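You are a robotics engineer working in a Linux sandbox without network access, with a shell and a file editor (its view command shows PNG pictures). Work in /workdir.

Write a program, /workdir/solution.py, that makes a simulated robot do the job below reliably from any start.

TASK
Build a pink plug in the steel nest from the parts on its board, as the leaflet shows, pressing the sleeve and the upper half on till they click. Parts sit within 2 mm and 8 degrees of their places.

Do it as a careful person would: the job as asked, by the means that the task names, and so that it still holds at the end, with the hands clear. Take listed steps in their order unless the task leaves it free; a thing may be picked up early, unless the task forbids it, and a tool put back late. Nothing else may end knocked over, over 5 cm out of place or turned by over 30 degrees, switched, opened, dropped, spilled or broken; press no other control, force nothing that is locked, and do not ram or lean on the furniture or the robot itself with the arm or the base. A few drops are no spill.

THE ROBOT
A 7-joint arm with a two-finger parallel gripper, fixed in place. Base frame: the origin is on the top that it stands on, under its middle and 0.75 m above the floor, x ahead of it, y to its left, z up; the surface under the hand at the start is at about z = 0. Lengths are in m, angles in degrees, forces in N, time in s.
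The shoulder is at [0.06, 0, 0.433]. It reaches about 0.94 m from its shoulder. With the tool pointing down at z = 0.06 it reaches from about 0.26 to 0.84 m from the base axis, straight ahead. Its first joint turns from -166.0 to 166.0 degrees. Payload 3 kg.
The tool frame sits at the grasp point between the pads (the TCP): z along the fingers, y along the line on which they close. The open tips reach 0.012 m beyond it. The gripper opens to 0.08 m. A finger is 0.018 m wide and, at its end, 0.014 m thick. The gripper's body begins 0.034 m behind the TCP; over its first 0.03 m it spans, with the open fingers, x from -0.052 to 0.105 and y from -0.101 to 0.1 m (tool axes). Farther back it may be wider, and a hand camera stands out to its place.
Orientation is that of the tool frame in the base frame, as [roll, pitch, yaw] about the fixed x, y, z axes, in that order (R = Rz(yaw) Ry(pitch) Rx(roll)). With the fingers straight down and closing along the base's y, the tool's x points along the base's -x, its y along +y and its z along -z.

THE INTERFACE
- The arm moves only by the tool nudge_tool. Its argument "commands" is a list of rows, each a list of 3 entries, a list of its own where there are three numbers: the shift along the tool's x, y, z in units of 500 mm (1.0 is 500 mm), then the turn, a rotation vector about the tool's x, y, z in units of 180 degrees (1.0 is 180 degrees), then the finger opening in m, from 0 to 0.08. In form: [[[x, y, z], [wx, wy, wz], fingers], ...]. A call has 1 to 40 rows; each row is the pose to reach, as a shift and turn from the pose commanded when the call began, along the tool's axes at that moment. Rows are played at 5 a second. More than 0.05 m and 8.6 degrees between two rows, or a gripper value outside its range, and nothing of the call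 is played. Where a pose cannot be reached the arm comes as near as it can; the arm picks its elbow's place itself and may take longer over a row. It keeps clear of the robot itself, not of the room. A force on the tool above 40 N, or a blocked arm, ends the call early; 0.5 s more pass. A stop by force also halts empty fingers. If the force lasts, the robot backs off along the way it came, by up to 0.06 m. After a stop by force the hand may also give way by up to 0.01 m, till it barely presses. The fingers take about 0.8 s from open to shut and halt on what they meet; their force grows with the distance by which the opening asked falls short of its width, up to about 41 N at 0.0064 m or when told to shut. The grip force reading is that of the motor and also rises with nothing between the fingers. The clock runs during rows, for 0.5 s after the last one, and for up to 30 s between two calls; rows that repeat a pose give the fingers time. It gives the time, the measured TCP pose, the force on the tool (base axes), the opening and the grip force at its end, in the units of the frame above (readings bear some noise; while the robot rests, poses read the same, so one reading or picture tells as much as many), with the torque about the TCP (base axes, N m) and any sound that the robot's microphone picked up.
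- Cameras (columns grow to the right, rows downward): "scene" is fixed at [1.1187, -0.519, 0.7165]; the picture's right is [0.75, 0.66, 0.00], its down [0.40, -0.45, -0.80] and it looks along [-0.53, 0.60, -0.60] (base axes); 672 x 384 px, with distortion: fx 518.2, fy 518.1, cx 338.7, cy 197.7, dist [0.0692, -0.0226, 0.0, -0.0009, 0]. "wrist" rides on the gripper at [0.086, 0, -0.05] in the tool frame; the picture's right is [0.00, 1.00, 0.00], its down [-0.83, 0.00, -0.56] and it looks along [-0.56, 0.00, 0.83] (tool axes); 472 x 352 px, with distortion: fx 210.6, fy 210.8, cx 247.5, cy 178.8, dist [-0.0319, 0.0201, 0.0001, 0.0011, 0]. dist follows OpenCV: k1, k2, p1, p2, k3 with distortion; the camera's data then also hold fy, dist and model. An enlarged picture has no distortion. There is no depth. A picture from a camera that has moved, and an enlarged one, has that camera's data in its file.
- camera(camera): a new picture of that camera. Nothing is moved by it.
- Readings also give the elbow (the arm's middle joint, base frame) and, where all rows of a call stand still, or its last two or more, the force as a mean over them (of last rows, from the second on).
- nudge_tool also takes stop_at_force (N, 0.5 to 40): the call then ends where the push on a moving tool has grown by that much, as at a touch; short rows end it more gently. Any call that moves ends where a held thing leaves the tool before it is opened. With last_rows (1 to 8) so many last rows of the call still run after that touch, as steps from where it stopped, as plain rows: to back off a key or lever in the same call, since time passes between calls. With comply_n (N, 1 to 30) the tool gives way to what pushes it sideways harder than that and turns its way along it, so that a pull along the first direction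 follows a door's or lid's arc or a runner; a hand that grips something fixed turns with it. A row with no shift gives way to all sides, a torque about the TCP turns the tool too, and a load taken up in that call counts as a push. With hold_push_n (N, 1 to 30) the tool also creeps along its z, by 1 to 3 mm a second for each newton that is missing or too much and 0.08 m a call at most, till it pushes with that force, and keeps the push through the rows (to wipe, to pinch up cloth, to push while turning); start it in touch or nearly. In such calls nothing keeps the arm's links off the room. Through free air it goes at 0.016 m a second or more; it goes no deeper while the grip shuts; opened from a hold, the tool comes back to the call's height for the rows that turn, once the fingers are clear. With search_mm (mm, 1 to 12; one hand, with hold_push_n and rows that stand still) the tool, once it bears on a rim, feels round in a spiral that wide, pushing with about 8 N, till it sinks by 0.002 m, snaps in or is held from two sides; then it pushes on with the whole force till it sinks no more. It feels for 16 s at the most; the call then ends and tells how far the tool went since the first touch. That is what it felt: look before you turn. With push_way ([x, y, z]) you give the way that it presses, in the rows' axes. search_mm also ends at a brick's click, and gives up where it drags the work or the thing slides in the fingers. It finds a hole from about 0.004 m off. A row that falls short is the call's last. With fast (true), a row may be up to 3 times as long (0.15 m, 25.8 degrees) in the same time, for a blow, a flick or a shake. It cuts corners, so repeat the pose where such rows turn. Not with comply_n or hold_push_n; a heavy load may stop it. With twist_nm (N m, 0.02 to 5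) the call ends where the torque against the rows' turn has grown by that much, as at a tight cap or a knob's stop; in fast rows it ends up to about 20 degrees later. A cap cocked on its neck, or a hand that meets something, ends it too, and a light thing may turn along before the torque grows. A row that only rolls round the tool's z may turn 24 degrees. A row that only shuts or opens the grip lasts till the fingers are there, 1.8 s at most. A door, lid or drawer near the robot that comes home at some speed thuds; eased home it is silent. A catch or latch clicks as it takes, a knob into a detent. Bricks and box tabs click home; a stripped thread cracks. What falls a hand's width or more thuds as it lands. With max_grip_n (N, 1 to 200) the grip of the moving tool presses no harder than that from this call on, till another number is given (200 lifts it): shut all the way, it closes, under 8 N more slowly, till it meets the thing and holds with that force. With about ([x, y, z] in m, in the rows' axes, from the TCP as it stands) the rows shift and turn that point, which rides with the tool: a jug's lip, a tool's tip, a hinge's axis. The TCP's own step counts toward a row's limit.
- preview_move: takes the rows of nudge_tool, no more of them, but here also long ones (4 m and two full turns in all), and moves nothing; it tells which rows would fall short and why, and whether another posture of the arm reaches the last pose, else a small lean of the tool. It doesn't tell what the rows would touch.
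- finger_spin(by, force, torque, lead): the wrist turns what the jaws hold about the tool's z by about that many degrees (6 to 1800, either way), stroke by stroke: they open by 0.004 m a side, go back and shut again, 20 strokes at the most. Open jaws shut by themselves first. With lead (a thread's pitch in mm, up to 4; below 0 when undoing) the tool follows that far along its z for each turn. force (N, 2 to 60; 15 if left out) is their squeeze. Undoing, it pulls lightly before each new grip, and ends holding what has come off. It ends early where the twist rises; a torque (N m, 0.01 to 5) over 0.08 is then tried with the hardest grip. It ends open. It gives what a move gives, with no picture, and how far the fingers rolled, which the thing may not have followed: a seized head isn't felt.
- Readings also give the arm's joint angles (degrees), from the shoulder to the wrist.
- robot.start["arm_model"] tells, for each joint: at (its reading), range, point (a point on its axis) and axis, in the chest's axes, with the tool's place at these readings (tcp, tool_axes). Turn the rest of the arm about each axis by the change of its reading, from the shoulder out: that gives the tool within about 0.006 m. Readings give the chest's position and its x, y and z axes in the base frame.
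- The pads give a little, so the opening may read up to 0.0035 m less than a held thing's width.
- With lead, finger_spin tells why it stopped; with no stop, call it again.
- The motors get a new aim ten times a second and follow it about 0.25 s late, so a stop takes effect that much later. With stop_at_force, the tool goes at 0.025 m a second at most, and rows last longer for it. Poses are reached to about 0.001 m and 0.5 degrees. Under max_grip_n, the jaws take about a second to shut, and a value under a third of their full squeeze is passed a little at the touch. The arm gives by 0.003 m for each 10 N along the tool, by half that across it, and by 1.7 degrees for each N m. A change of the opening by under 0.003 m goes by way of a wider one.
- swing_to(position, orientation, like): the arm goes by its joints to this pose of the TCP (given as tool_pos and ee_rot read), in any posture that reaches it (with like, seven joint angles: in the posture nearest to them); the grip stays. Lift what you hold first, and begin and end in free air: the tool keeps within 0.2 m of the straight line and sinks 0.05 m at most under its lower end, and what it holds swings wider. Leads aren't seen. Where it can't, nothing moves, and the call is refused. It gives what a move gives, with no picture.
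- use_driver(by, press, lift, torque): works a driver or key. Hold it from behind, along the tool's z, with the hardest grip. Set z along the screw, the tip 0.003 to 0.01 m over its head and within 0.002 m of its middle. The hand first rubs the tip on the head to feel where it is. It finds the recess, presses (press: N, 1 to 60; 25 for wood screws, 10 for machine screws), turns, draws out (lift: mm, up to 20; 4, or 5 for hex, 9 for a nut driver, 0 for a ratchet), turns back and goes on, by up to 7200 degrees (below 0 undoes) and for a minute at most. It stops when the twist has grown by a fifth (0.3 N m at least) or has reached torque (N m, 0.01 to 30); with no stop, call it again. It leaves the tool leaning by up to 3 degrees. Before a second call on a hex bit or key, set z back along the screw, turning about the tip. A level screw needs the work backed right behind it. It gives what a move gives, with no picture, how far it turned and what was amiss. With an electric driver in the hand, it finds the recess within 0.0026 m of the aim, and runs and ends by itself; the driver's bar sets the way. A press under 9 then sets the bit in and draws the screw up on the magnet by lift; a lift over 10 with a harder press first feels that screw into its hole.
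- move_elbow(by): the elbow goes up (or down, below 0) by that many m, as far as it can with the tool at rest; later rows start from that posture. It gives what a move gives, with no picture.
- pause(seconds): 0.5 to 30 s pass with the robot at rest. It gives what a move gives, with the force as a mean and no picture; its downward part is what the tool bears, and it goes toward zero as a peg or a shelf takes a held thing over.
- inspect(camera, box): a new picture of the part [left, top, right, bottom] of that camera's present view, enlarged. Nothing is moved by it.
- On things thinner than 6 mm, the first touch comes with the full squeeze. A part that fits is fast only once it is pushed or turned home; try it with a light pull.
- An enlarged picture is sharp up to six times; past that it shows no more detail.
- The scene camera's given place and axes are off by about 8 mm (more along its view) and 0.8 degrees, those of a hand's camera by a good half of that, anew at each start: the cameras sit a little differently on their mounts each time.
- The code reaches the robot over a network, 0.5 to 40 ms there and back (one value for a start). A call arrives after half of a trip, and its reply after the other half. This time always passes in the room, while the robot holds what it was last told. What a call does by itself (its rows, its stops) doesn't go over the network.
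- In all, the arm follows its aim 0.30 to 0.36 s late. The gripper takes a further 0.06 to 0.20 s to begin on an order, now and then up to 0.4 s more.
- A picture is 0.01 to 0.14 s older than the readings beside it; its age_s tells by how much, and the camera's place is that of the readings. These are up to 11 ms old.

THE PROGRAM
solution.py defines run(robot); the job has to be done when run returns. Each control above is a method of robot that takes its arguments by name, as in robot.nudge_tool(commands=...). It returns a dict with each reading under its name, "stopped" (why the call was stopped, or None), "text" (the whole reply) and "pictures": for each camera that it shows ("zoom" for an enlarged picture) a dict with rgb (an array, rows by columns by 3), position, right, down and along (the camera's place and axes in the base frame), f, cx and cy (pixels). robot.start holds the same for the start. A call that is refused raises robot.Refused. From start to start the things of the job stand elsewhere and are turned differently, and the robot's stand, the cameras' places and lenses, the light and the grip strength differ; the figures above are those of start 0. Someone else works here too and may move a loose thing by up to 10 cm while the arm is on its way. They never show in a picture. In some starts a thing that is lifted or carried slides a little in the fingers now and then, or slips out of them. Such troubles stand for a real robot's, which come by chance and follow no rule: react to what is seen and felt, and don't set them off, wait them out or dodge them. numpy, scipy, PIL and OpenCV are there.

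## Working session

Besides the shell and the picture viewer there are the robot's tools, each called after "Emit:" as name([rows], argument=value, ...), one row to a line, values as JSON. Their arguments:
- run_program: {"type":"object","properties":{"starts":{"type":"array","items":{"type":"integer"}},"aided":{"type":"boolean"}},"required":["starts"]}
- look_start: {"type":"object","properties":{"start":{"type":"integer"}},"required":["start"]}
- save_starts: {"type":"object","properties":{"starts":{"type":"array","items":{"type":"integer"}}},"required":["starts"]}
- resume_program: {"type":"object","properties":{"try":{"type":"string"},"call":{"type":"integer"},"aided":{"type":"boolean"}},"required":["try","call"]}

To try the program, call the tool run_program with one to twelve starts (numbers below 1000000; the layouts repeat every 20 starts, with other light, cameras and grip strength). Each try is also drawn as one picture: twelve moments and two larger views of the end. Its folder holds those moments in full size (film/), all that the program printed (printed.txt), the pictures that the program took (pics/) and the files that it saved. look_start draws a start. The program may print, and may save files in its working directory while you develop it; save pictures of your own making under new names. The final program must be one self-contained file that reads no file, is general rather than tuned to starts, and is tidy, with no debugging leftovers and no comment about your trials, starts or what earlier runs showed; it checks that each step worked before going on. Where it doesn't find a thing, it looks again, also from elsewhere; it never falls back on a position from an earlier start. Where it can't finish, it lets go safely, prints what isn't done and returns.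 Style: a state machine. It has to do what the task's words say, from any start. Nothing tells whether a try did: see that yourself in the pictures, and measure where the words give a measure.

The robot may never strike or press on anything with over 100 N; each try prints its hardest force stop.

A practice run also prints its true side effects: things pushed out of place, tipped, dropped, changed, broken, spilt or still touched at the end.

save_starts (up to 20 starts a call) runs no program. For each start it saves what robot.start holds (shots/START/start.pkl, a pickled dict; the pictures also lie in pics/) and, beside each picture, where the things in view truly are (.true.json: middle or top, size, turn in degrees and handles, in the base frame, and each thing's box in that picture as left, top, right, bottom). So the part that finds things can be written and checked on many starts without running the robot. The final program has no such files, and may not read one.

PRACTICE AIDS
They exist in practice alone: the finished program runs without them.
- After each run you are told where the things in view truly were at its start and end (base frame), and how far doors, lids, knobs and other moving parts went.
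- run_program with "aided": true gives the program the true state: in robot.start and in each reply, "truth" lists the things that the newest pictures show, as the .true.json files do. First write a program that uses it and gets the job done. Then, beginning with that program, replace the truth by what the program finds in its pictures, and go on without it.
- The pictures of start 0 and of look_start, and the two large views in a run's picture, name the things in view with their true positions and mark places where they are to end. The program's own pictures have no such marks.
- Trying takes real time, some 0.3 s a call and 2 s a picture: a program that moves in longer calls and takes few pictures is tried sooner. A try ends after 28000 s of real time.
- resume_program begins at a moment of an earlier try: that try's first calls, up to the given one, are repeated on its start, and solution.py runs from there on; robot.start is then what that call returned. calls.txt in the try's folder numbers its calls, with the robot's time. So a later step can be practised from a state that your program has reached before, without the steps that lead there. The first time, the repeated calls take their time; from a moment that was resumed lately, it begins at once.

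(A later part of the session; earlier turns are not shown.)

```bash
cd /workdir && ls && ls runs | tail -20 && wc -l src/*.py && cat build.sh
```

```text
HP.pkl
__pycache__
build.sh
cal0.py
d003.npy
dev.py
fit5.pkl
ims.pkl
lib0.py
m003.npy
m004.npy
m005.npy
m_scene0.png
m_scene1.png
mont.py
ortho.py
pics
pm.py
runs
shapefit.py
shots
solution.py
src
start0
t1.py
t10.py
t11.py
t12.py
t13.py
t14.py
t15.py
t16.py
t17.py
t2.py
t3.py
t4.py
t5.py
t6.py
t7.py
t8.py
t9.py
tri.py
v.png
v2.png
v3.png
v4.png
019_start4
019_start5
019_start6
019_start7
019_start8
019_start9
020_start11
020_start12
020_start16
020_start17
020_start18
020_start2
020_start3
020_start6
021_start17
022_start17
023_start11
024_start20
024_start31
024_start33
   143 src/a_geom.py
   111 src/b_models.py
   288 src/c_fit.py
   140 src/d_arm.py
   195 src/e_plan.py
   450 src/f_job.py
    90 src/old_d_arm.py
    13 src/x_board.py
    49 src/x_drop.py
   189 src/x_exp.py
    17 src/x_short.py
    18 src/x_slip.py
    30 src/x_small.py
   181 src/x_under.py
    69 src/z_debug.py
  1983 total
#!/bin/bash
cd /workdir; out=solution.py; : > $out
for f in "$@"; do cat src/$f.py >> $out; echo >> $out; done
python3 -m py_compile $out
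```

```bash
cd /workdir && cat src/f_job.py
```

```text
# ---------------------------------------------------------------- the job, as a state machine

LOWER_SEAT = flat(0, -1.52, NEST_FLOOR)
TRAVEL = 42.0       # the hand and its load travel at least this high over the board
GLIMPSED = 0.45     # the share of its edges that a partly covered or shaded thing must show
LEVEL, LOOSE = (2, 2, 0.5, 0.2, 0.2, 3), (1, 1, 1, 2, 2, 2)
TILES = [np.array(tile) for tile in product((0, -120, 120, -230), (0, -130, 130))]
MAX_TROUBLES, MAX_GRASPS = 10, 12      # for each part


class Job:
    """Each state is a method that returns the name of the next state."""

    def __init__(self, robot):
        self.robot, self.arm = robot, Arm(robot)
        self.parts = kit()
        self.lower = self.part = self.parts[0]
        self.nest = self.seat_seen = None
        self.surveyed = False

    # ------------------------------------------------------------ what is known

    def things(self):
        """The shapes on the table, but for the part in work, with their poses."""
        return [(BOARD, self.nest), (NEST, self.nest)] + [(p.shape, p.T) for p in self.parts if p is not self.part]

    def relief(self, margin):
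        return Relief(self.nest, self.things(), margin)

    def seat(self):
        return (self.nest @ LOWER_SEAT if self.part is self.lower else self.lower.T) @ self.part.seat

    def base(self):
        """The shape that the part is lined up with, and its pose."""
        return (NEST, self.nest) if self.part.shape in (LOWER, UPPER) else (LOWER, self.lower.T)

    def hiders(self, view, shape, T):
        """What may stand between the camera and a shape with this pose."""
        near = [(other, P) for other, P in self.things()
                if other is BOARD or (other is not shape or shape is PIN) and np.linalg.norm((P - T)[:2, 3]) < 75]
        if self.part.held is not None:
            near.append((self.part.shape, view.tool(self.arm.M) @ self.part.held))
        return near + self.arm.fingers(view)

    # ------------------------------------------------------------ seeing

    def see(self, view, shape, T, slack, reach=0.0, more_hiders=()):
        """The pose of a thing that lies within reach of T, and its support."""
        M = self.arm.M
        sighting = Sighting(view, shape, Guess(T, slack), hiders=self.hiders(view, shape, T) + list(more_hiders))
        if reach:
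            trials = [turned(T, (0, 0, yaw), shape.middle) for yaw in range(-9, 10, 3)]
            best, = best_of(slide(sighting, M, trials, pose(move(T, shape.middle)), reach, 0.4))
            sighting.guess = Guess(best, slack)
        fit([sighting], Guess(M))
        return sighting.guess.T, sighting.support(M)

    def see_part(self, radius, reach):
        """Measures anew where the part lies, and tells whether it is there."""
        part = self.part
        view = self.arm.look(move(part.T, part.shape.middle), radius)
        T, support = self.see(view, part.shape, part.T, LEVEL if part.at_home else LOOSE, reach)
        if support > SEEN:
            part.T = T
        return support > SEEN

    def see_held(self, view):
        """Measures anew how the part sits in the fingers, in which it may have slid."""
        arm, part = self.arm, self.part
        self.check_grip()
        hiders = arm.fingers(view) + [(NEST, self.nest)]
        sightings = [Sighting(view, part.shape, Guess(part.held, (0.7, 0.7, 0.7, 2, 2, 2)), True, hiders)]
        middle = move(part.held, part.shape.middle)
        trials = [turned(part.held, (0, lean, 0), part.shape.middle) for lean in range(-24, 25, 6)]
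        for T in best_of(slide(sightings[0], arm.M, trials, facing_camera(middle), 7, 0.3), 2):
            sightings.append(Sighting(view, part.shape, Guess(T, (3, 3, 3, 5, 5, 5)), True, hiders))
        for sighting in sightings:
            fit([sighting], Guess(arm.M))
        supports = [s.support(arm.M) + 0.05 * (s is sightings[0]) for s in sightings]
        if max(supports) < SEEN:
            raise Trouble("it is not seen between the fingers")
        part.held = part.righted(sightings[np.argmax(supports)].guess.T, (0, 0, -1))

    def holds(self):
        return self.part.held is not None and abs(self.arm.gap - self.part.hold.width) < 3

    def check_grip(self):
        if not self.holds():
            raise Trouble("the fingers do not hold it")

    def sits(self):
        """Looks whether the part is on its seat."""
        part, seat, still = self.part, self.seat(), (1, 1, 0.3, 0.3, 0.3, 2)
        shape, place = self.base()
        view = self.arm.look(move(seat, part.shape.middle), 32)
        found, _ = self.see(view, shape, place, still, 3, [(part.shape, seat)])
        expected = found @ inv(place) @ seat
        T, support = self.see(view, part.shape, expected, still, 2)
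        miss = inv(expected) @ T
        part.T = seat @ miss
        return support > SEEN and np.linalg.norm(miss[:3, 3]) < 1.4 and angle_of(miss) < 4

    def spots(self, tile, known):
        """Where on this tile of the table something like the part shows, known things aside; the likeliest first."""
        arm, shape = self.arm, self.part.shape
        view = arm.look(tile[:3, 3], 100)
        if shape in (LOWER, UPPER):
            trials = lying(shape, self.part.rests, tile[:3, 3])
            found = slide(Sighting(view, shape, None), arm.M, trials, tile, 75, 0.9)
            found = [(score, pose(move(T, shape.middle))) for score, T in found if score > 0.2]
        else:
            found = yellow_spots(view, arm.M, tile, 80)
        eye = view.camera(arm.M)[:3, 3]
        for other, P in known:
            found = [(score, T) for score, T in found
                     if not other.hides(move(inv(P), eye), move(inv(P), [1.1 * T[:3, 3] - 0.1 * eye]), 2).any()]
        return [T[:3, 3] for T in best_of(found, 3, 12, 180)]

    # ------------------------------------------------------------ moving

    def over(self, tool):
        """The pose straight above, at the height for travel."""
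        points = hand_points(self.arm.opening)
        if self.part.held is not None:
            points = np.vstack([points, move(self.part.held, self.part.shape.corners)])
        return raised(tool, max(0.0, TRAVEL - move(inv(self.nest) @ tool, points)[:, 2].min()))

    def way_over(self, tool):
        """The waypoints to the place over the pose. The hand turns only where it is well clear of the leaflet."""
        way = [self.over(self.arm.aim), self.over(tool)]
        if angle_of(inv(way[0]) @ way[1]) > 15:
            way[1:1] = [pose(self.nest[:3, 0] * min(0, TURN_END - (inv(self.nest) @ T)[0, 3])) @ T for T in way]
        return way

    def rise(self):
        arm = self.arm
        arm.go(raised(arm.aim, 8), step=4)
        arm.go(self.over(arm.aim))

    def look_from(self, spot, offset):
        """Takes the hand to this offset from the spot, or as near to there as it can and may go."""
        x, y = move(inv(self.nest), spot)[:2] + offset[:2]
        for shift in range(0, 200, 30):
            tool = self.nest @ flat(min(x + shift, 115), np.clip(y, -90, 90), offset[2]) @ FLIP
            if self.arm.reaches(*self.way_over(tool)):
                return self.arm.go(*self.way_over(tool))

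    def let_go(self):
        self.part.T = self.arm.T @ self.part.held
        self.arm.grip(self.part.hold.width + 6)
        self.part.held = None
        self.rise()

    def press(self, limit):
        """Presses down in steps, till it clicks or the force has reached the limit."""
        arm, clicked = self.arm, self.arm.clicked
        for _ in range(int(limit / 2.5) + 3):
            if arm.clicked > clicked or arm.force[2] > limit:
                break
            arm.play([raised(arm.aim, -1)] * 3, give=30)

    def choose_grasp(self):
        part, seat = self.part, self.seat()
        out_of_reach = []
        for grasp in grasps(part, part.T, seat, self.relief(1.0), self.relief(0.5)):
            if any(angle_of(inv(other) @ grasp.tool) < 6 for other in out_of_reach):
                continue
            way = [*self.way_over(grasp.tool), raised(grasp.tool, -3)]
            if grasp.direct:
                last = seat @ inv(part.T) @ grasp.tool
                way += [self.over(grasp.tool), self.over(last), last]
            if self.arm.reaches(*way):
                return grasp
            out_of_reach.append(grasp.tool)
        raise Trouble("the hand cannot get at it")

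    # ------------------------------------------------------------ states

    def survey(self):
        """Finds the board in the scene picture, and the nest on it with the hand camera."""
        arm = self.arm
        arm.go(raised(arm.aim, max(0, 305 - arm.aim[2, 3])), give=0)
        scene = View(self.robot.camera(camera="scene")["pictures"]["scene"])
        for board in best_of(board_candidates(scene), 3, 60, 180):
            board = board @ flat(yaw=180 * (not -90 < heading(board @ FLIP) < 90))
            if not arm.reaches(board @ flat(z=296) @ FLIP):
                continue
            arm.go(board @ flat(z=296) @ FLIP, give=0)
            for reach, yaws in ((50, range(-8, 9, 2)), (130, range(-45, 46, 3))):
                sighting = Sighting(arm.look(board[:3, 3], 50 + reach), NEST, None)
                trials = [board @ flat(yaw=yaw + half) for yaw in yaws for half in (0, 180)]
                T, = best_of(slide(sighting, arm.M, trials, board @ flat(z=14), reach, 0.5 + reach / 100))
                sighting = Sighting(arm.look(T[:3, 3], 80), NEST, Guess(T, (5, 5, 3, 0.2, 0.2, 3)))
                fit([sighting], Guess(arm.M), (2, 1, 0.5))
                if sighting.support(arm.M) > SEEN:
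                    self.place_nest(sighting.guess.T)
                    return "calibrate"
        raise Trouble("the nest is not seen")

    def place_nest(self, T):
        old, self.nest = self.nest, T
        for part in self.parts:
            part.T = T @ (part.home if old is None else inv(old) @ part.T)

    def calibrate(self):
        """Finds out how the hand camera sits, from its pictures of the fingers and of the nest from three sides."""
        arm = self.arm
        nest, sightings = Guess(self.nest, (5, 5, 3, 0.2, 0.2, 3)), []
        if self.part.held is None:
            arm.opening = 30.0
        for yaw in (0, -90, 90):
            tool = nest.T @ flat(0, 0, 80, yaw) @ flat(20) @ FLIP
            if yaw and not arm.reaches(tool):
                continue
            arm.go(tool, give=GIVE * bool(yaw))
            if not sightings:
                pair = Shape([move(F, piece) for F in finger_poses(arm.gap) for piece in FINGER.pieces])
                sightings.append(Sighting(arm.look(arm.T[:3, 3], 28), pair, Guess(np.eye(4)), True))
                shift, = best_of(slide(sightings[0], arm.M, [np.eye(4)], facing_camera(pair.middle), 14, 0.3))
                arm.mount.T = inv(MOUNT) @ inv(shift) @ MOUNT @ arm.M
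                fit(sightings, arm.mount, (1.2, 0.8, 0.5, 0.3, 0.15))
            view = arm.look(move(nest.T, (0, 0, 25)), 40)
            rough = Sighting(view, NEST, None, hiders=arm.fingers(view))
            trials = [nest.T @ flat(yaw=turn) for turn in (-1.5, 0, 1.5)]
            T, = best_of(slide(rough, arm.M, trials, nest.T @ flat(z=25), 12, 0.5))
            rough.guess = Guess(T, (2, 2, 2, 0.3, 0.3, 1))
            fit([rough], Guess(arm.M), (1, 0.5, 0.3))
            camera = view.given @ arm.M
            view.jitter.T = inv(camera) @ nest.T @ inv(rough.guess.T) @ camera
            sightings.append(Sighting(view, NEST, nest, hiders=rough.hiders))
            nest.prior = nest.T.copy()
            fit(sightings, arm.mount, (0.5, 0.3, 0.15), jitter=True)
        if min(s.support(arm.M) for s in sightings[1:]) < GLIMPSED:
            raise Trouble("the nest is not where it was seen")
        self.place_nest(nest.T)
        self.surveyed = True
        return "approach" if self.part.held is None else "carry"

    def approach(self):
        """Goes over the part and looks whether it is there."""
        if not self.part.at_home:
            return "search"
        grasp = self.choose_grasp()
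        self.arm.opening = grasp.opening
        self.arm.go(*self.way_over(grasp.tool))
        return "grasp" if self.see_part(32, 8) else "search"

    def search(self):
        """Looks for the part where it was last, then all over the board and beside it, then from another side."""
        arm, part = self.arm, self.part
        arm.opening = 80.0
        last = move(inv(self.nest) @ part.T, part.shape.middle)[:2]
        self.look_from(self.nest[:3, 3], (60, 0, 150))
        self.surveyed = self.see(arm.look(self.nest[:3, 3], 70), NEST, self.nest, LEVEL, 3)[1] > GLIMPSED
        if not self.surveyed:
            raise Trouble("the nest is not where it was seen")
        at_home = [(TAG, self.nest)] + [(p.shape, p.T) for p in self.parts if p.at_home and p is not part]
        best, tried = Match(0, None, 0), []
        for offset, known in (((30, 0, 190), at_home), ((110, 70, 190), [])):
            for x, y in [last] + sorted(TILES, key=lambda tile: np.linalg.norm(tile - last)):
                tile = self.nest @ flat(x, y, 6)
                self.look_from(tile[:3, 3], offset)
                for spot in self.spots(tile, known):
                    if best.support < SURE and all(np.linalg.norm(spot - other) > 10 for other in tried):
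                        tried.append(spot)
                        best = max(best, self.examine(spot), key=score_of)
                if best.support > SURE:
                    break
            if best.support > 0.5:
                part.T, part.at_home = part.righted(best.T, (0, 0, 1)), False
                miss = inv(self.seat()) @ part.T
                on_seat = np.linalg.norm(miss[:3, 3]) < 3 and angle_of(miss) < 8
                return "push_home" if on_seat and not part.pushed else "grasp"
        raise Trouble("it is not found")

    def examine(self, spot):
        """Fits the part to pictures of the spot from three sides."""
        arm, part, views = self.arm, self.part, []
        for offset in ((80, 0, 80), (10, -60, 80), (10, 60, 80)):
            self.look_from(spot, offset)
            views.append(arm.look(spot, 40))
        return identify(views, arm.M, part.shape, part.rests, spot, self.things())

    def grasp(self):
        arm, part = self.arm, self.part
        part.grasps += 1
        if part.grasps > MAX_GRASPS:
            return "give_up"
        grasp = self.choose_grasp()
        held = inv(grasp.tool) @ part.T
        arm.opening = grasp.opening
        arm.go(*self.way_over(grasp.tool))
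        arm.go(raised(grasp.tool, 10), step=10)
        if not self.see_part(26, 3) and part.at_home:
            raise Trouble("it is no longer there")
        tool = part.T @ inv(held)
        arm.go(raised(tool, 9), step=4)
        arm.feel(tool, 1.0, 3)
        if (arm.T - tool)[2, 3] > 2.5:
            raise Trouble("a finger met something")
        if grasp.direct:
            arm.settle(tool, (0.7, 0.7, 0.35))
        arm.grip(0, max_grip_n=part.grip)
        part.held, part.hold = inv(arm.T) @ part.T, grasp.hold
        part.held[1, 3] -= move(part.held, grasp.hold.centre)[1]
        part.at_home = part.pushed = arm.clicked = False
        self.check_grip()
        self.rise()
        return "carry"

    def carry(self):
        """Takes the part over its seat, if it is held so that it can go in."""
        arm, part, seat = self.arm, self.part, self.seat()
        self.see_held(arm.look(move(arm.T @ part.held, part.shape.middle), 26))
        tool = seat @ inv(part.held)
        if not (insertable(part.held, part.hold, seat, self.relief(0.5)) and arm.reaches(*self.way_over(tool), tool)):
            return "set_down"
        arm.go(*self.way_over(tool))
        self.check_grip()
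        shape, place = self.base()
        found, support = self.see(arm.look(move(place, (0, 0, shape.corners[:, 2].max())), 40), shape, place, LEVEL, 5)
        self.surveyed = support > GLIMPSED
        if not self.surveyed:
            raise Trouble("its seat is not seen")
        self.seat_seen = found @ inv(place) @ seat
        return "align"

    def set_down(self):
        """Lays the part on its stand or on the board, so that it can be taken anew."""
        arm, part = self.arm, self.part
        wide, tight, seat = self.relief(1.0), self.relief(0.5), self.seat()
        stands = [other.home for other in self.parts if other.shape is part.shape and not other.at_home]
        verdicts = {}
        for _, tool, P in places(part, stands, wide)[:400]:
            if P.tobytes() not in verdicts:
                direct = [g.tool for g in grasps(part, P, seat, wide, tight) if g.direct and g.cost < 5]
                verdicts[P.tobytes()] = any(arm.reaches(*self.way_over(g), raised(g, -3)) for g in direct[:2])
            if verdicts[P.tobytes()] and arm.reaches(*self.way_over(tool), tool):
                arm.go(*self.way_over(tool))
                self.check_grip()
                arm.go(raised(tool, 8), step=10)
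                arm.feel(raised(tool, -0.7), 0.6, 3)
                self.let_go()
                return "search"
        raise Trouble("there is no place to lay it")

    def align(self):
        """Lines the part up over its seat, by pictures that show both."""
        arm, part = self.arm, self.part
        shape, place = self.base()
        seat_on_base = inv(place) @ self.seat()
        arm.go(raised(self.seat_seen, part.lift) @ inv(part.held), step=6)
        for _ in range(5):
            view = arm.look(move(arm.T @ part.held, part.shape.middle) - (0, 0, part.lift / 2), 26 + part.lift / 3)
            self.see_held(view)
            found, support = self.see(view, shape, self.seat_seen @ inv(seat_on_base), (1, 1, 0.2, 0, 0, 1))
            if support < GLIMPSED:
                raise Trouble("its seat is not seen")
            self.seat_seen = found @ seat_on_base
            step = inv(view.tool(arm.M)) @ raised(self.seat_seen, part.lift) @ inv(part.held)
            if (np.abs(step[:3, 3]) < part.slack).all() and angle_of(step) < 0.8:
                break
            arm.settle(arm.T @ step, part.slack)
        return "insert"

    def insert(self):
        arm, part = self.arm, self.part
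        arm.feel(raised(arm.aim, -part.lift - 1.5), 0.6, 3)
        self.check_grip()
        if not arm.clicked:
            self.press(part.force if part.shape is SLEEVE else 1.5)
        height = (arm.T @ part.held - self.seat_seen)[2, 3]
        if not arm.clicked and (part.shape is SLEEVE or height > part.hold.leeway + 1):
            raise Trouble("it does not go in")
        self.let_go()
        return "push_home" if part.shape is UPPER else "check"

    def push_home(self):
        """Presses on the part with the shut fingers."""
        arm, part = self.arm, self.part
        x, y, _ = move(part.T, part.shape.middle)
        tool = flat(x, y, move(part.T, part.shape.corners)[:, 2].max() + TIP, yaw_of(arm.aim @ FLIP)) @ FLIP
        arm.grip(0)
        arm.go(*self.way_over(tool))
        arm.go(raised(tool, 4), step=10)
        arm.feel(raised(tool, -2), 0.6, 3)
        self.press(min(10, part.force) if arm.clicked else part.force)
        part.pushed = True
        self.rise()
        arm.grip(36)
        return "check"

    def check(self):
        """Makes sure that the part sits in its place, and goes on to the next."""
        part = self.part
        for side in (0, -40, 40):
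            if side:
                self.look_from(self.seat()[:3, 3], (0, side, 55))
            part.seated = self.sits()
            if part.seated:
                break
        part.seated &= self.arm.clicked or not part.clicks
        if not part.seated:
            raise Trouble("it does not sit in its place")
        if part is self.parts[-1]:
            return "leave"
        self.part = self.parts[self.parts.index(part) + 1]
        return "approach"

    def recover(self):
        """Rises clear after a step that failed, and goes on from what the fingers hold."""
        arm, part = self.arm, self.part
        part.troubles += 1
        if part.troubles > MAX_TROUBLES:
            return "give_up"
        if self.nest is None:
            return "survey"
        if part.held is not None and not self.holds():
            part.T, part.held = pose(((part.T + arm.T) / 2)[:3, 3]), None
            arm.opening = min(80.0, arm.gap + 6)
        self.rise()
        if not self.surveyed:
            return "survey"
        return "search" if part.held is None else "carry"

    def give_up(self):
        """Tells what is not done, and lays down what the fingers hold."""
        arm = self.arm
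        print("Not in place:", ", ".join(part.name for part in self.parts if not part.seated))
        if self.holds():
            free = (tool for _, tool, _ in places(self.part, [], self.relief(1.0))[:200:10] if arm.reaches(tool))
            arm.go(*self.way_over(next(free, arm.aim)))
            arm.feel(raised(arm.aim, -TRAVEL - BOARD_THICK - 2), 1.5, 3)
            self.let_go()
        return "leave"

    def leave(self):
        self.arm.go(raised(self.arm.aim, 80), give=0)
        return None


def run(robot):
    job = Job(robot)
    state = "survey"
    while state:
        try:
            state = getattr(job, state)()
        except (Trouble, robot.Refused) as trouble:
            print(f"{job.part.name}, {state}: {trouble}")
            state = None if state in ("give_up", "leave") else "recover"
```

```bash
cd /workdir && cat src/a_geom.py src/b_models.py src/d_arm.py
```

```text
import re
from collections import namedtuple
from dataclasses import dataclass
from itertools import product
from operator import itemgetter

import cv2
import numpy as np
from scipy.spatial import ConvexHull
from scipy.spatial.transform import Rotation

# ---------------------------------------------------------------- poses (mm, degrees)


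def pose(xyz=(0, 0, 0), rotvec=(0, 0, 0)):
    T = np.eye(4)
    T[:3, :3] = Rotation.from_rotvec(np.array(rotvec, float), degrees=True).as_matrix()
    T[:3, 3] = xyz
    return T


def flat(x=0.0, y=0.0, z=0.0, yaw=0.0):
    return pose((x, y, z), (0, 0, yaw))


def inv(T):
    return np.linalg.inv(T)


def move(T, points):
    return np.asarray(points, float) @ T[:3, :3].T + T[:3, 3]


def raised(T, height):
    return pose((0, 0, height)) @ T


def turned(T, rotvec, about=(0, 0, 0)):
    """The pose after a turn about the fixed axes, round a point that rides with it."""
    centre = move(T, about)
    return pose(centre, rotvec) @ pose(-centre) @ T


def framed(x, z, origin):
    """The pose with these x and z axes."""
    T = pose(origin)
    T[:3, :3] = np.c_[x, np.cross(z, x), z]
    return T


def rotvec_of(T):
    return Rotation.from_matrix(T[:3, :3]).as_rotvec(degrees=True)


def angle_of(T):
    return np.linalg.norm(rotvec_of(T))


def yaw_of(T):
    return np.degrees(np.arctan2(T[1, 0] - T[0, 1], T[0, 0] + T[1, 1]))


def tilt_of(T):
    return np.degrees(np.arccos(np.clip(T[2, 2], -1, 1)))


def unit(v):
    return v / np.maximum(np.linalg.norm(v, axis=-1, keepdims=True), 1e-12)


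# ---------------------------------------------------------------- shapes made of convex pieces


class Shape:
    """A union of convex pieces, with points sampled along its outer edges."""

    def __init__(self, pieces, spacing=0.7):
        self.pieces = [np.array(p, float) for p in pieces]
        hulls = [ConvexHull(p) for p in self.pieces]
        planes = [np.unique(h.equations.round(6), axis=0) for h in hulls]
        self.first = np.cumsum([0] + [len(p) for p in planes[:-1]])
        self.planes = np.vstack(planes)
        self.corners = np.vstack(self.pieces)
        self.middle = (self.corners.min(0) + self.corners.max(0)) / 2
        rows = []
        for hull in hulls:
            for i, near in enumerate(hull.neighbors):
                for k, j in enumerate(near):
                    n1, n2 = hull.equations[i, :3], hull.equations[j, :3]
                    if j > i and n1 @ n2 < 0.9999:
                        a, b = hull.points[np.delete(hull.simplices[i], k)]
                        count = int(round(np.linalg.norm(b - a) / spacing))
                        rows += [np.r_[a + (b - a) * (s + 0.5) / count, unit(b - a), n1, n2]
                                 for s in range(count)]
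        p, d, n1, n2 = np.split(np.array(rows), 4, axis=1)
        over1 = unit(n2 - n1 * np.sum(n1 * n2, 1, keepdims=True))
        over2 = unit(n1 - n2 * np.sum(n1 * n2, 1, keepdims=True))
        seam = self.contains(p + 0.1 * over1 - 0.001 * n1) | self.contains(p + 0.1 * over2 - 0.001 * n2)
        self.point, self.along, self.n1, self.n2 = (v[~seam] for v in (p, d, n1, n2))
        self.sharp = np.sum(self.n1 * self.n2, 1) < 0.6

    def distance(self, points):
        """A lower bound of the points' distance from the shape, negative inside it."""
        side = points @ self.planes[:, :3].T + self.planes[:, 3]
        return np.maximum.reduceat(side, self.first, axis=1).min(1)

    def contains(self, points):
        return self.distance(points) < 0

    def hides(self, eye, points, grow=-0.05):
        """Tells for each point whether the shape lies between it and the eye."""
        start = self.planes[:, :3] @ eye + self.planes[:, 3] - grow
        rate = (points - eye) @ self.planes[:, :3].T
        rate[rate == 0] = 1e-9
        cross = -start / rate
        enter = np.maximum.reduceat(np.where(rate < 0, cross, 0), self.first, axis=1)
        leave = np.minimum.reduceat(np.where(rate > 0, cross, 1), self.first, axis=1)
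        return (enter < leave).any(1)

    def edges_seen_from(self, eye):
        """Indices of the edge points on the outline or on a crease."""
        sight = unit(eye - self.point)
        f1, f2 = np.sum(sight * self.n1, 1), np.sum(sight * self.n2, 1)
        index = np.flatnonzero(((f1 > 0) != (f2 > 0)) | (self.sharp & (f1 > 0)))
        return index[~self.hides(eye, self.point[index])]


def box(x0, x1, y0, y1, z0, z1):
    return [(x, y, z) for x in (x0, x1) for y in (y0, y1) for z in (z0, z1)]


def prism(corners, z0, z1):
    return [(x, y, z) for x, y in corners for z in (z0, z1)]


def ring(radius, count=24):
    angle = np.arange(count) * 2 * np.pi / count
    return radius * np.c_[np.cos(angle), np.sin(angle)]


def mirrored(pieces):
    return [np.array(p) * (s, 1, 1) for p in pieces for s in (1, -1)]

# ---------------------------------------------------------------- the kit and the hand
# Every part has y along the plug, from the cord to the blades, and z up as it lies in the open lower half.

RIM = 7.92          # height of a plug half
POCKET_X = 6.32     # the pins lie this far to either side
NEST_FLOOR, POST_TOP = 21.75, 35.5
BOARD_THICK, STAND_HIGH = 9.0, 10.0
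TIP = 12.25         # the finger tips reach this far beyond the TCP


def half_pieces():
    """What both plug halves have: floor, walls with blade slots and cord notch, and the screw boss."""
    outer = np.array([(12.3, 21.35), (13.3, 20.9), (13.66, 19.9), (13.66, -3.2), (13.2, -4.8), (10.1, -8.4),
                      (8.76, -11.2), (8.43, -14.15), (9.02, -16.6), (10.35, -19.0), (11.62, -20.25), (11.62, -21.35)])
    inner = np.array([(12.03, 20.12), (12.35, 19.98), (12.43, 19.65), (12.43, -3.03), (12.1, -4.2), (9.05, -7.73),
                      (7.56, -10.86), (7.18, -14.23), (7.87, -17.05), (9.36, -19.74), (9.7, -20.1), (9.7, -20.12)])
    spans = [slice(i, i + 2) for i in range(len(outer) - 1)]
    walls = [prism([*outer[s], *inner[s]], 0.85, RIM) for s in spans]
    walls += [prism([(7.26, 21.35), (7.26, 20.12), outer[0], inner[0]], 0.85, RIM),
              prism([(4.93, -21.35), (4.93, -20.12), outer[-1], inner[-1]], 0.85, RIM)]
    floor = [[(side * x, y, z) for edge, z in ((outer, 0.85), (inner, 0)) for x, y in edge[s] for side in (1, -1)]
             for s in spans]
    return mirrored(walls) + floor + [
        box(-5.38, 5.38, 20.12, 21.35, 0.85, RIM), box(-8, 8, 20.12, 21.35, 0.85, 4.7),
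        box(-6, 6, -21.35, -20.12, 0.85, 4.55), prism(ring(3.44) + (0, 1.53), 0.85, RIM),
        prism(ring(1.7, 12) + (0, 1.53), RIM, RIM + 0.02)]


def pocket_pieces():
    """The ribs and the two chamfered pin pockets of the lower half."""
    cheeks = [[(POCKET_X + side * x, y, z) for x, z in ((3.4, 0.85), (3.4, 3.3), (4.63, 4.67), (4.63, 0.85))
               for y in (6.42, 16.2)] for side in (1, -1)]
    back = [(POCKET_X + x, y, z) for y, z in ((7.6, 0.85), (7.6, 3.3), (6.42, 4.67), (6.42, 0.85)) for x in (-4.63, 4.63)]
    return mirrored(cheeks + [back, box(9.45, 12.5, 16.2, 17.4, 0.85, 7.04)]) + [
        box(-0.52, 0.52, -9.6, 20.12, 0.85, 7.35), box(-3.19, 3.19, 16.2, 17.4, 0.85, 7.04),
        box(-12.5, 12.5, 16.2, 17.4, 0.85, 4.72), box(-8.2, 8.2, -10.95, -9.8, 0.85, 5.2)]


def pin_pieces():
    blade = [(-6.34, 2.62), (-6.34, 9.02), (12.89, 9.02), (14.14, 8.5), (14.66, 7.25), (14.66, 4.39), (14.14, 3.14),
             (12.89, 2.62)]
    screw = (0, -10.25)
    return [box(-2.9, 2.9, -14.3, -6.34, 0, 6.55), [(x, y, z) for x in (-0.63, 0.63) for y, z in blade],
            prism(ring(2.55, 16) + screw, 8.0, 9.0) + prism(ring(1.55, 16) + screw, 9.0, 9.65),
            prism(ring(1.27, 12) + screw, 6.55, 8.0),
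            [(x, 10.6 + y, 5.82 + z) for x in (-0.65, 0.65) for y, z in ring(1.3, 10)]]


def sleeve_pieces():
    def lathed(*profile):
        return [(x, y, z) for y, radius in profile for x, z in ring(radius)]
    return [lathed((-11.5, 3.84), (-5.5, 4.88), (5.5, 4.88), (6.4, 4.2)), lathed((6.4, 3.06), (9.8, 3.06)),
            box(-4.43, 4.43, 9.8, 11.5, -4.43, 4.43), lathed((-11.52, 2.75), (-11.5, 2.75))]


def nest_pieces():
    def post(inside, outside):
        return [(inside, NEST_FLOOR), (inside, 31.3), (outside - 0.93 * np.sign(outside), POST_TOP),
                (outside, POST_TOP), (outside, NEST_FLOOR)]
    posts = [[(x, y, z) for x, z in post(14.26, 18.12) for y in (13.98, 24.25)],
             [(x, y, z) for y, z in post(20.36, 24.25) for x in (9.59, 14.26)],
             [(x, y, z) for x, z in post(12.13, 16.02) for y in (-27.34, -19.05)],
             [(x, y, z) for y, z in post(-23.38, -27.34) for x in (7.61, 12.13)]]
    plate = box(-51.9, 51.9, -41.85, 41.85, 0, 12.3) + box(-50.45, 50.45, -40.4, 40.4, 12.3, 13.77)
    return [plate, box(-19.74, 19.74, -31.74, 27.75, 13.77, NEST_FLOOR), *TAG.pieces] + mirrored(posts)


def board_pieces():
    """The board with the nest's cleats and the parts' stands, in the nest's frame."""
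    cleats = [box(x0, x1, side * y0, side * 52, 0, 8.2) for side in (1, -1)
              for x0, x1, y0 in ((52.5, 62, 27), (33, 52.5, 42.5))]
    pins = [box(x - 2.5, x + 2.5, y0, y1, 0, top) for x in (96, 138)
            for y0, y1, top in ((-49.8, -40.3, STAND_HIGH), (-32.2, -24.5, 12.6))]
    cradle = [box(111.3, 118.7, 22.9, 46.6, 0, STAND_HIGH)] + [box(x, x + 1, 27, 38.6, 9, 12.3) for x in (110.2, 118.8)]
    halves = [box(-122.6, -107.3, -41.9, -8.3, 0, STAND_HIGH), box(-125.6, -104.3, 18.3, 61.8, 0, STAND_HIGH)]
    return [box(-160, 160, -75, 75, -BOARD_THICK, 0)] + mirrored(cleats) + pins + cradle + halves


def finger_pieces():
    """One finger, with its grooved pad's face at y = 0."""
    tip = [(8.8, 7.9), (7.55, 10.95), (4.5, TIP)]
    lower = [(x, 0, z) for x, z in tip + [(8.8, 5.83), (2.13, 5.83), (2.13, TIP)]]
    lower += [(x, 1.46, z) for x, z in tip + [(0, TIP), (0, 3.62), (8.8, 3.62)]]
    upper = [(x, 0, z) for x in (2.13, 8.8) for z in (-5.15, 1.41)] + [(x, 1.46, z) for x in (0, 8.8) for z in (-5.15, 3.62)]
    section = [(side * x, z) for x, z in tip + [(8.8, -5.15)] for side in (1, -1)]
    stem = [(side * x, y + out, z) for x, out, z in ((8.86, 0, -5.15), (10.43, 10.0, -22.6))
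            for side in (1, -1) for y in (7.68, 15.34)]
    return mirrored([lower, upper]) + [[(x, y, z) for x, z in section for y in (1.46, 14.34)], stem]


def finger_poses(gap):
    return [flat(0, side * gap / 2, 0, 90 - 90 * side) for side in (1, -1)]


def facing_camera(point):
    """The plane through a point of the tool frame that faces the hand camera."""
    sight = unit(MOUNT[:3, 3] - point)
    return framed(unit(np.cross((0, 1, 0), sight)), sight, point)


TAG = Shape([box(-13.95, 13.95, -41.4, -32.9, 13.77, 13.9)])    # the yellow label on the nest
LOWER = Shape(half_pieces() + pocket_pieces())
UPPER = Shape(half_pieces() + [prism(ring(2.75, 16) + (0, 1.53), -0.02, 0)])
PIN = Shape(pin_pieces(), 0.5)
SLEEVE = Shape(sleeve_pieces(), 0.5)
NEST = Shape(nest_pieces(), 1.0)
BOARD = Shape(board_pieces(), 2.0)
FINGER = Shape(finger_pieces())
MOUNT = pose((86.2, 0, -50.6), (0, -34.22, 0)) @ flat(yaw=90)    # the hand camera in the tool frame
FLIP = pose(rotvec=(0, 180, 0))

# ---------------------------------------------------------------- the arm and its hand camera

GIVE = 8    # near the work the tool yields to pushes of over so many newtons


class Trouble(Exception):
    """A step did not work."""


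def heading(T):
    """The hand's yaw against the direction from the robot to it, within the range that the wrist has."""
    return (yaw_of(T @ FLIP) - np.degrees(np.arctan2(T[1, 3], T[0, 3])) + 150) % 360 - 150


def between(start, ends, step):
    """Poses on the straight ways through the ends, near enough to each other to be rows."""
    poses = []
    for start, end in zip([start, *ends], ends):
        shift, turn = end[:3, 3] - start[:3, 3], rotvec_of(end @ inv(start))
        count = int(np.ceil(max(np.linalg.norm(shift) / step, np.linalg.norm(turn) / 8, 1)))
        poses += [pose(s * shift) @ turned(start, s * turn) for s in np.arange(1, count + 1) / count]
    return poses


def route(start, targets):
    """The targets, with a waypoint added where the wrist has to turn the long way round."""
    poses = [start]
    for end in targets:
        turn = heading(end) - heading(poses[-1])
        if abs(turn) > 120 and angle_of(end @ inv(poses[-1])) > 10:
            poses.append(pose((end - poses[-1])[:3, 3] / 2) @ turned(poses[-1], (0, 0, turn / 2)))
        poses.append(end)
    return poses[1:]


class Arm:
    """Moves the tool to poses in the base frame and takes enlarged pictures with the hand camera."""

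    def __init__(self, robot):
        self.robot = robot
        self.lens = View(robot.start["pictures"]["wrist"])
        self.mount = Guess(np.eye(4), (5, 5, 5, 0.6, 0.6, 0.6))
        self.opening = 80.0
        self.offsets = []
        self.clicked = False
        self.read(robot.start)
        self.aim, self.doubt = self.T, 0.1

    def read(self, reply):
        self.reading = pose(1000 * np.array(reply["tool_pos"]))
        self.reading[:3, :3] = Rotation.from_euler("xyz", reply["ee_rot"], degrees=True).as_matrix()
        self.gap = 1000 * reply["finger_gap"]
        self.force = np.array(reply.get("mean force", reply["ft_force"]))
        self.short = any(name.startswith("out of reach") for name in reply)
        for sound in re.findall("snap|click|pop", str(reply.get("heard"))):
            self.clicked = sound != "pop"

    @property
    def T(self):
        """The tool's pose, in the frame that the hand camera's places are given in."""
        return pose(np.mean(self.offsets[-12:], 0) if self.offsets else (0, 0, 0)) @ self.reading

    @property
    def M(self):
        """How the hand camera sits on its mount."""
        return self.mount.T

    def rows(self, poses):
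        steps = [inv(self.aim) @ T for T in poses]
        return [[list(T[:3, 3] / 500), list(rotvec_of(T) / 180), self.opening / 1000] for T in steps]

    def reaches(self, *targets):
        return not self.robot.preview_move(commands=self.rows(route(self.aim, targets))).get("would fall short")

    def play(self, poses, give=GIVE, **options):
        """Plays rows and tells why they were stopped, if they were. With give, the tool yields to a harder push.
        The arm lands within a millimetre of its aim, so the aim is filtered from the readings."""
        if give:
            options["comply_n"] = give
        way = inv(self.aim) @ poses[-1]
        reply = self.robot.nudge_tool(commands=self.rows(poses), **options)
        self.read(reply)
        self.aim = poses[-1].copy()
        self.doubt += 1e-4 * (way[:3, 3] @ way[:3, 3] + angle_of(way) ** 2) + 0.003
        miss = inv(self.aim) @ self.T
        if reply["stopped"] or self.short:
            self.aim, self.doubt = self.T, 0.3
        elif np.linalg.norm(self.force) < 1.5:
            if np.linalg.norm(miss[:3, 3]) > (3 if give else 9):
                self.aim, self.doubt = self.T, 10.0
            else:
                gain = self.doubt / (self.doubt + (0.1 if give else 3.0))
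                self.aim = self.aim @ pose(gain * miss[:3, 3], gain * rotvec_of(miss))
                self.doubt *= 1 - gain
        return reply["stopped"]

    def go(self, *targets, step=30.0, give=GIVE):
        """Moves through free air. Where its joints hold the arm up, it goes on in short rows."""
        way, halts = between(self.aim, route(self.aim, targets), step), 0
        while way:
            rows = way[:38]
            stopped = self.play(rows + rows[-1:] * 2, give if halts < 3 else 0)
            misses = [np.linalg.norm((T - self.T)[:3, 3]) + angle_of(inv(T) @ self.T) for T in rows]
            if self.short and not stopped and halts < 5:
                way, halts = between(self.aim, way[min(np.argmin(misses) + 1, len(way) - 1):], 7), halts + 1
            elif stopped or misses[-1] > 14:
                raise Trouble(stopped or "the arm fell short")
            else:
                way = way[38:]

    def feel(self, target, step, force):
        """Moves toward the target till the tool meets something."""
        self.play(between(self.aim, [target], step) + [target] * 2, stop_at_force=force)

    def settle(self, target, slack):
        """Comes down on the target again and again, till the tool rests within the slack along its own axes."""
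        for attempt in range(10):
            hop = pose(move(flat(yaw=137 * attempt), (0.8, 0, 4)))
            self.play([hop @ target, raised(target, 2), target, target] if attempt else [target] * 3)
            if (np.abs(inv(target) @ self.T)[:3, 3] < slack).all():
                break

    def grip(self, opening, **options):
        self.opening = float(opening)
        self.play([self.aim] * 3, **options)

    def look(self, point, radius):
        """An enlarged picture of the ball with this radius round the point."""
        seen = move(inv(self.T @ MOUNT @ self.M), point)
        size = self.lens.size
        half = size / 2 * np.clip(2 * radius * self.lens.focal[0] / max(seen[2], 1) / size[1], 1 / 6, 0.98)
        middle = np.clip(self.lens.pixels(seen), half, size - half)
        box = [int(round(v)) for v in (*(middle - half), *(middle + half))]
        view = View(self.robot.inspect(camera="wrist", box=box)["pictures"]["zoom"])
        self.offsets.append((view.given @ inv(MOUNT))[:3, 3] - self.reading[:3, 3])
        return view

    def fingers(self, view):
        """The fingers as hiders in a view."""
        return [(FINGER, view.tool(self.M) @ F) for F in finger_poses(self.gap)]
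```

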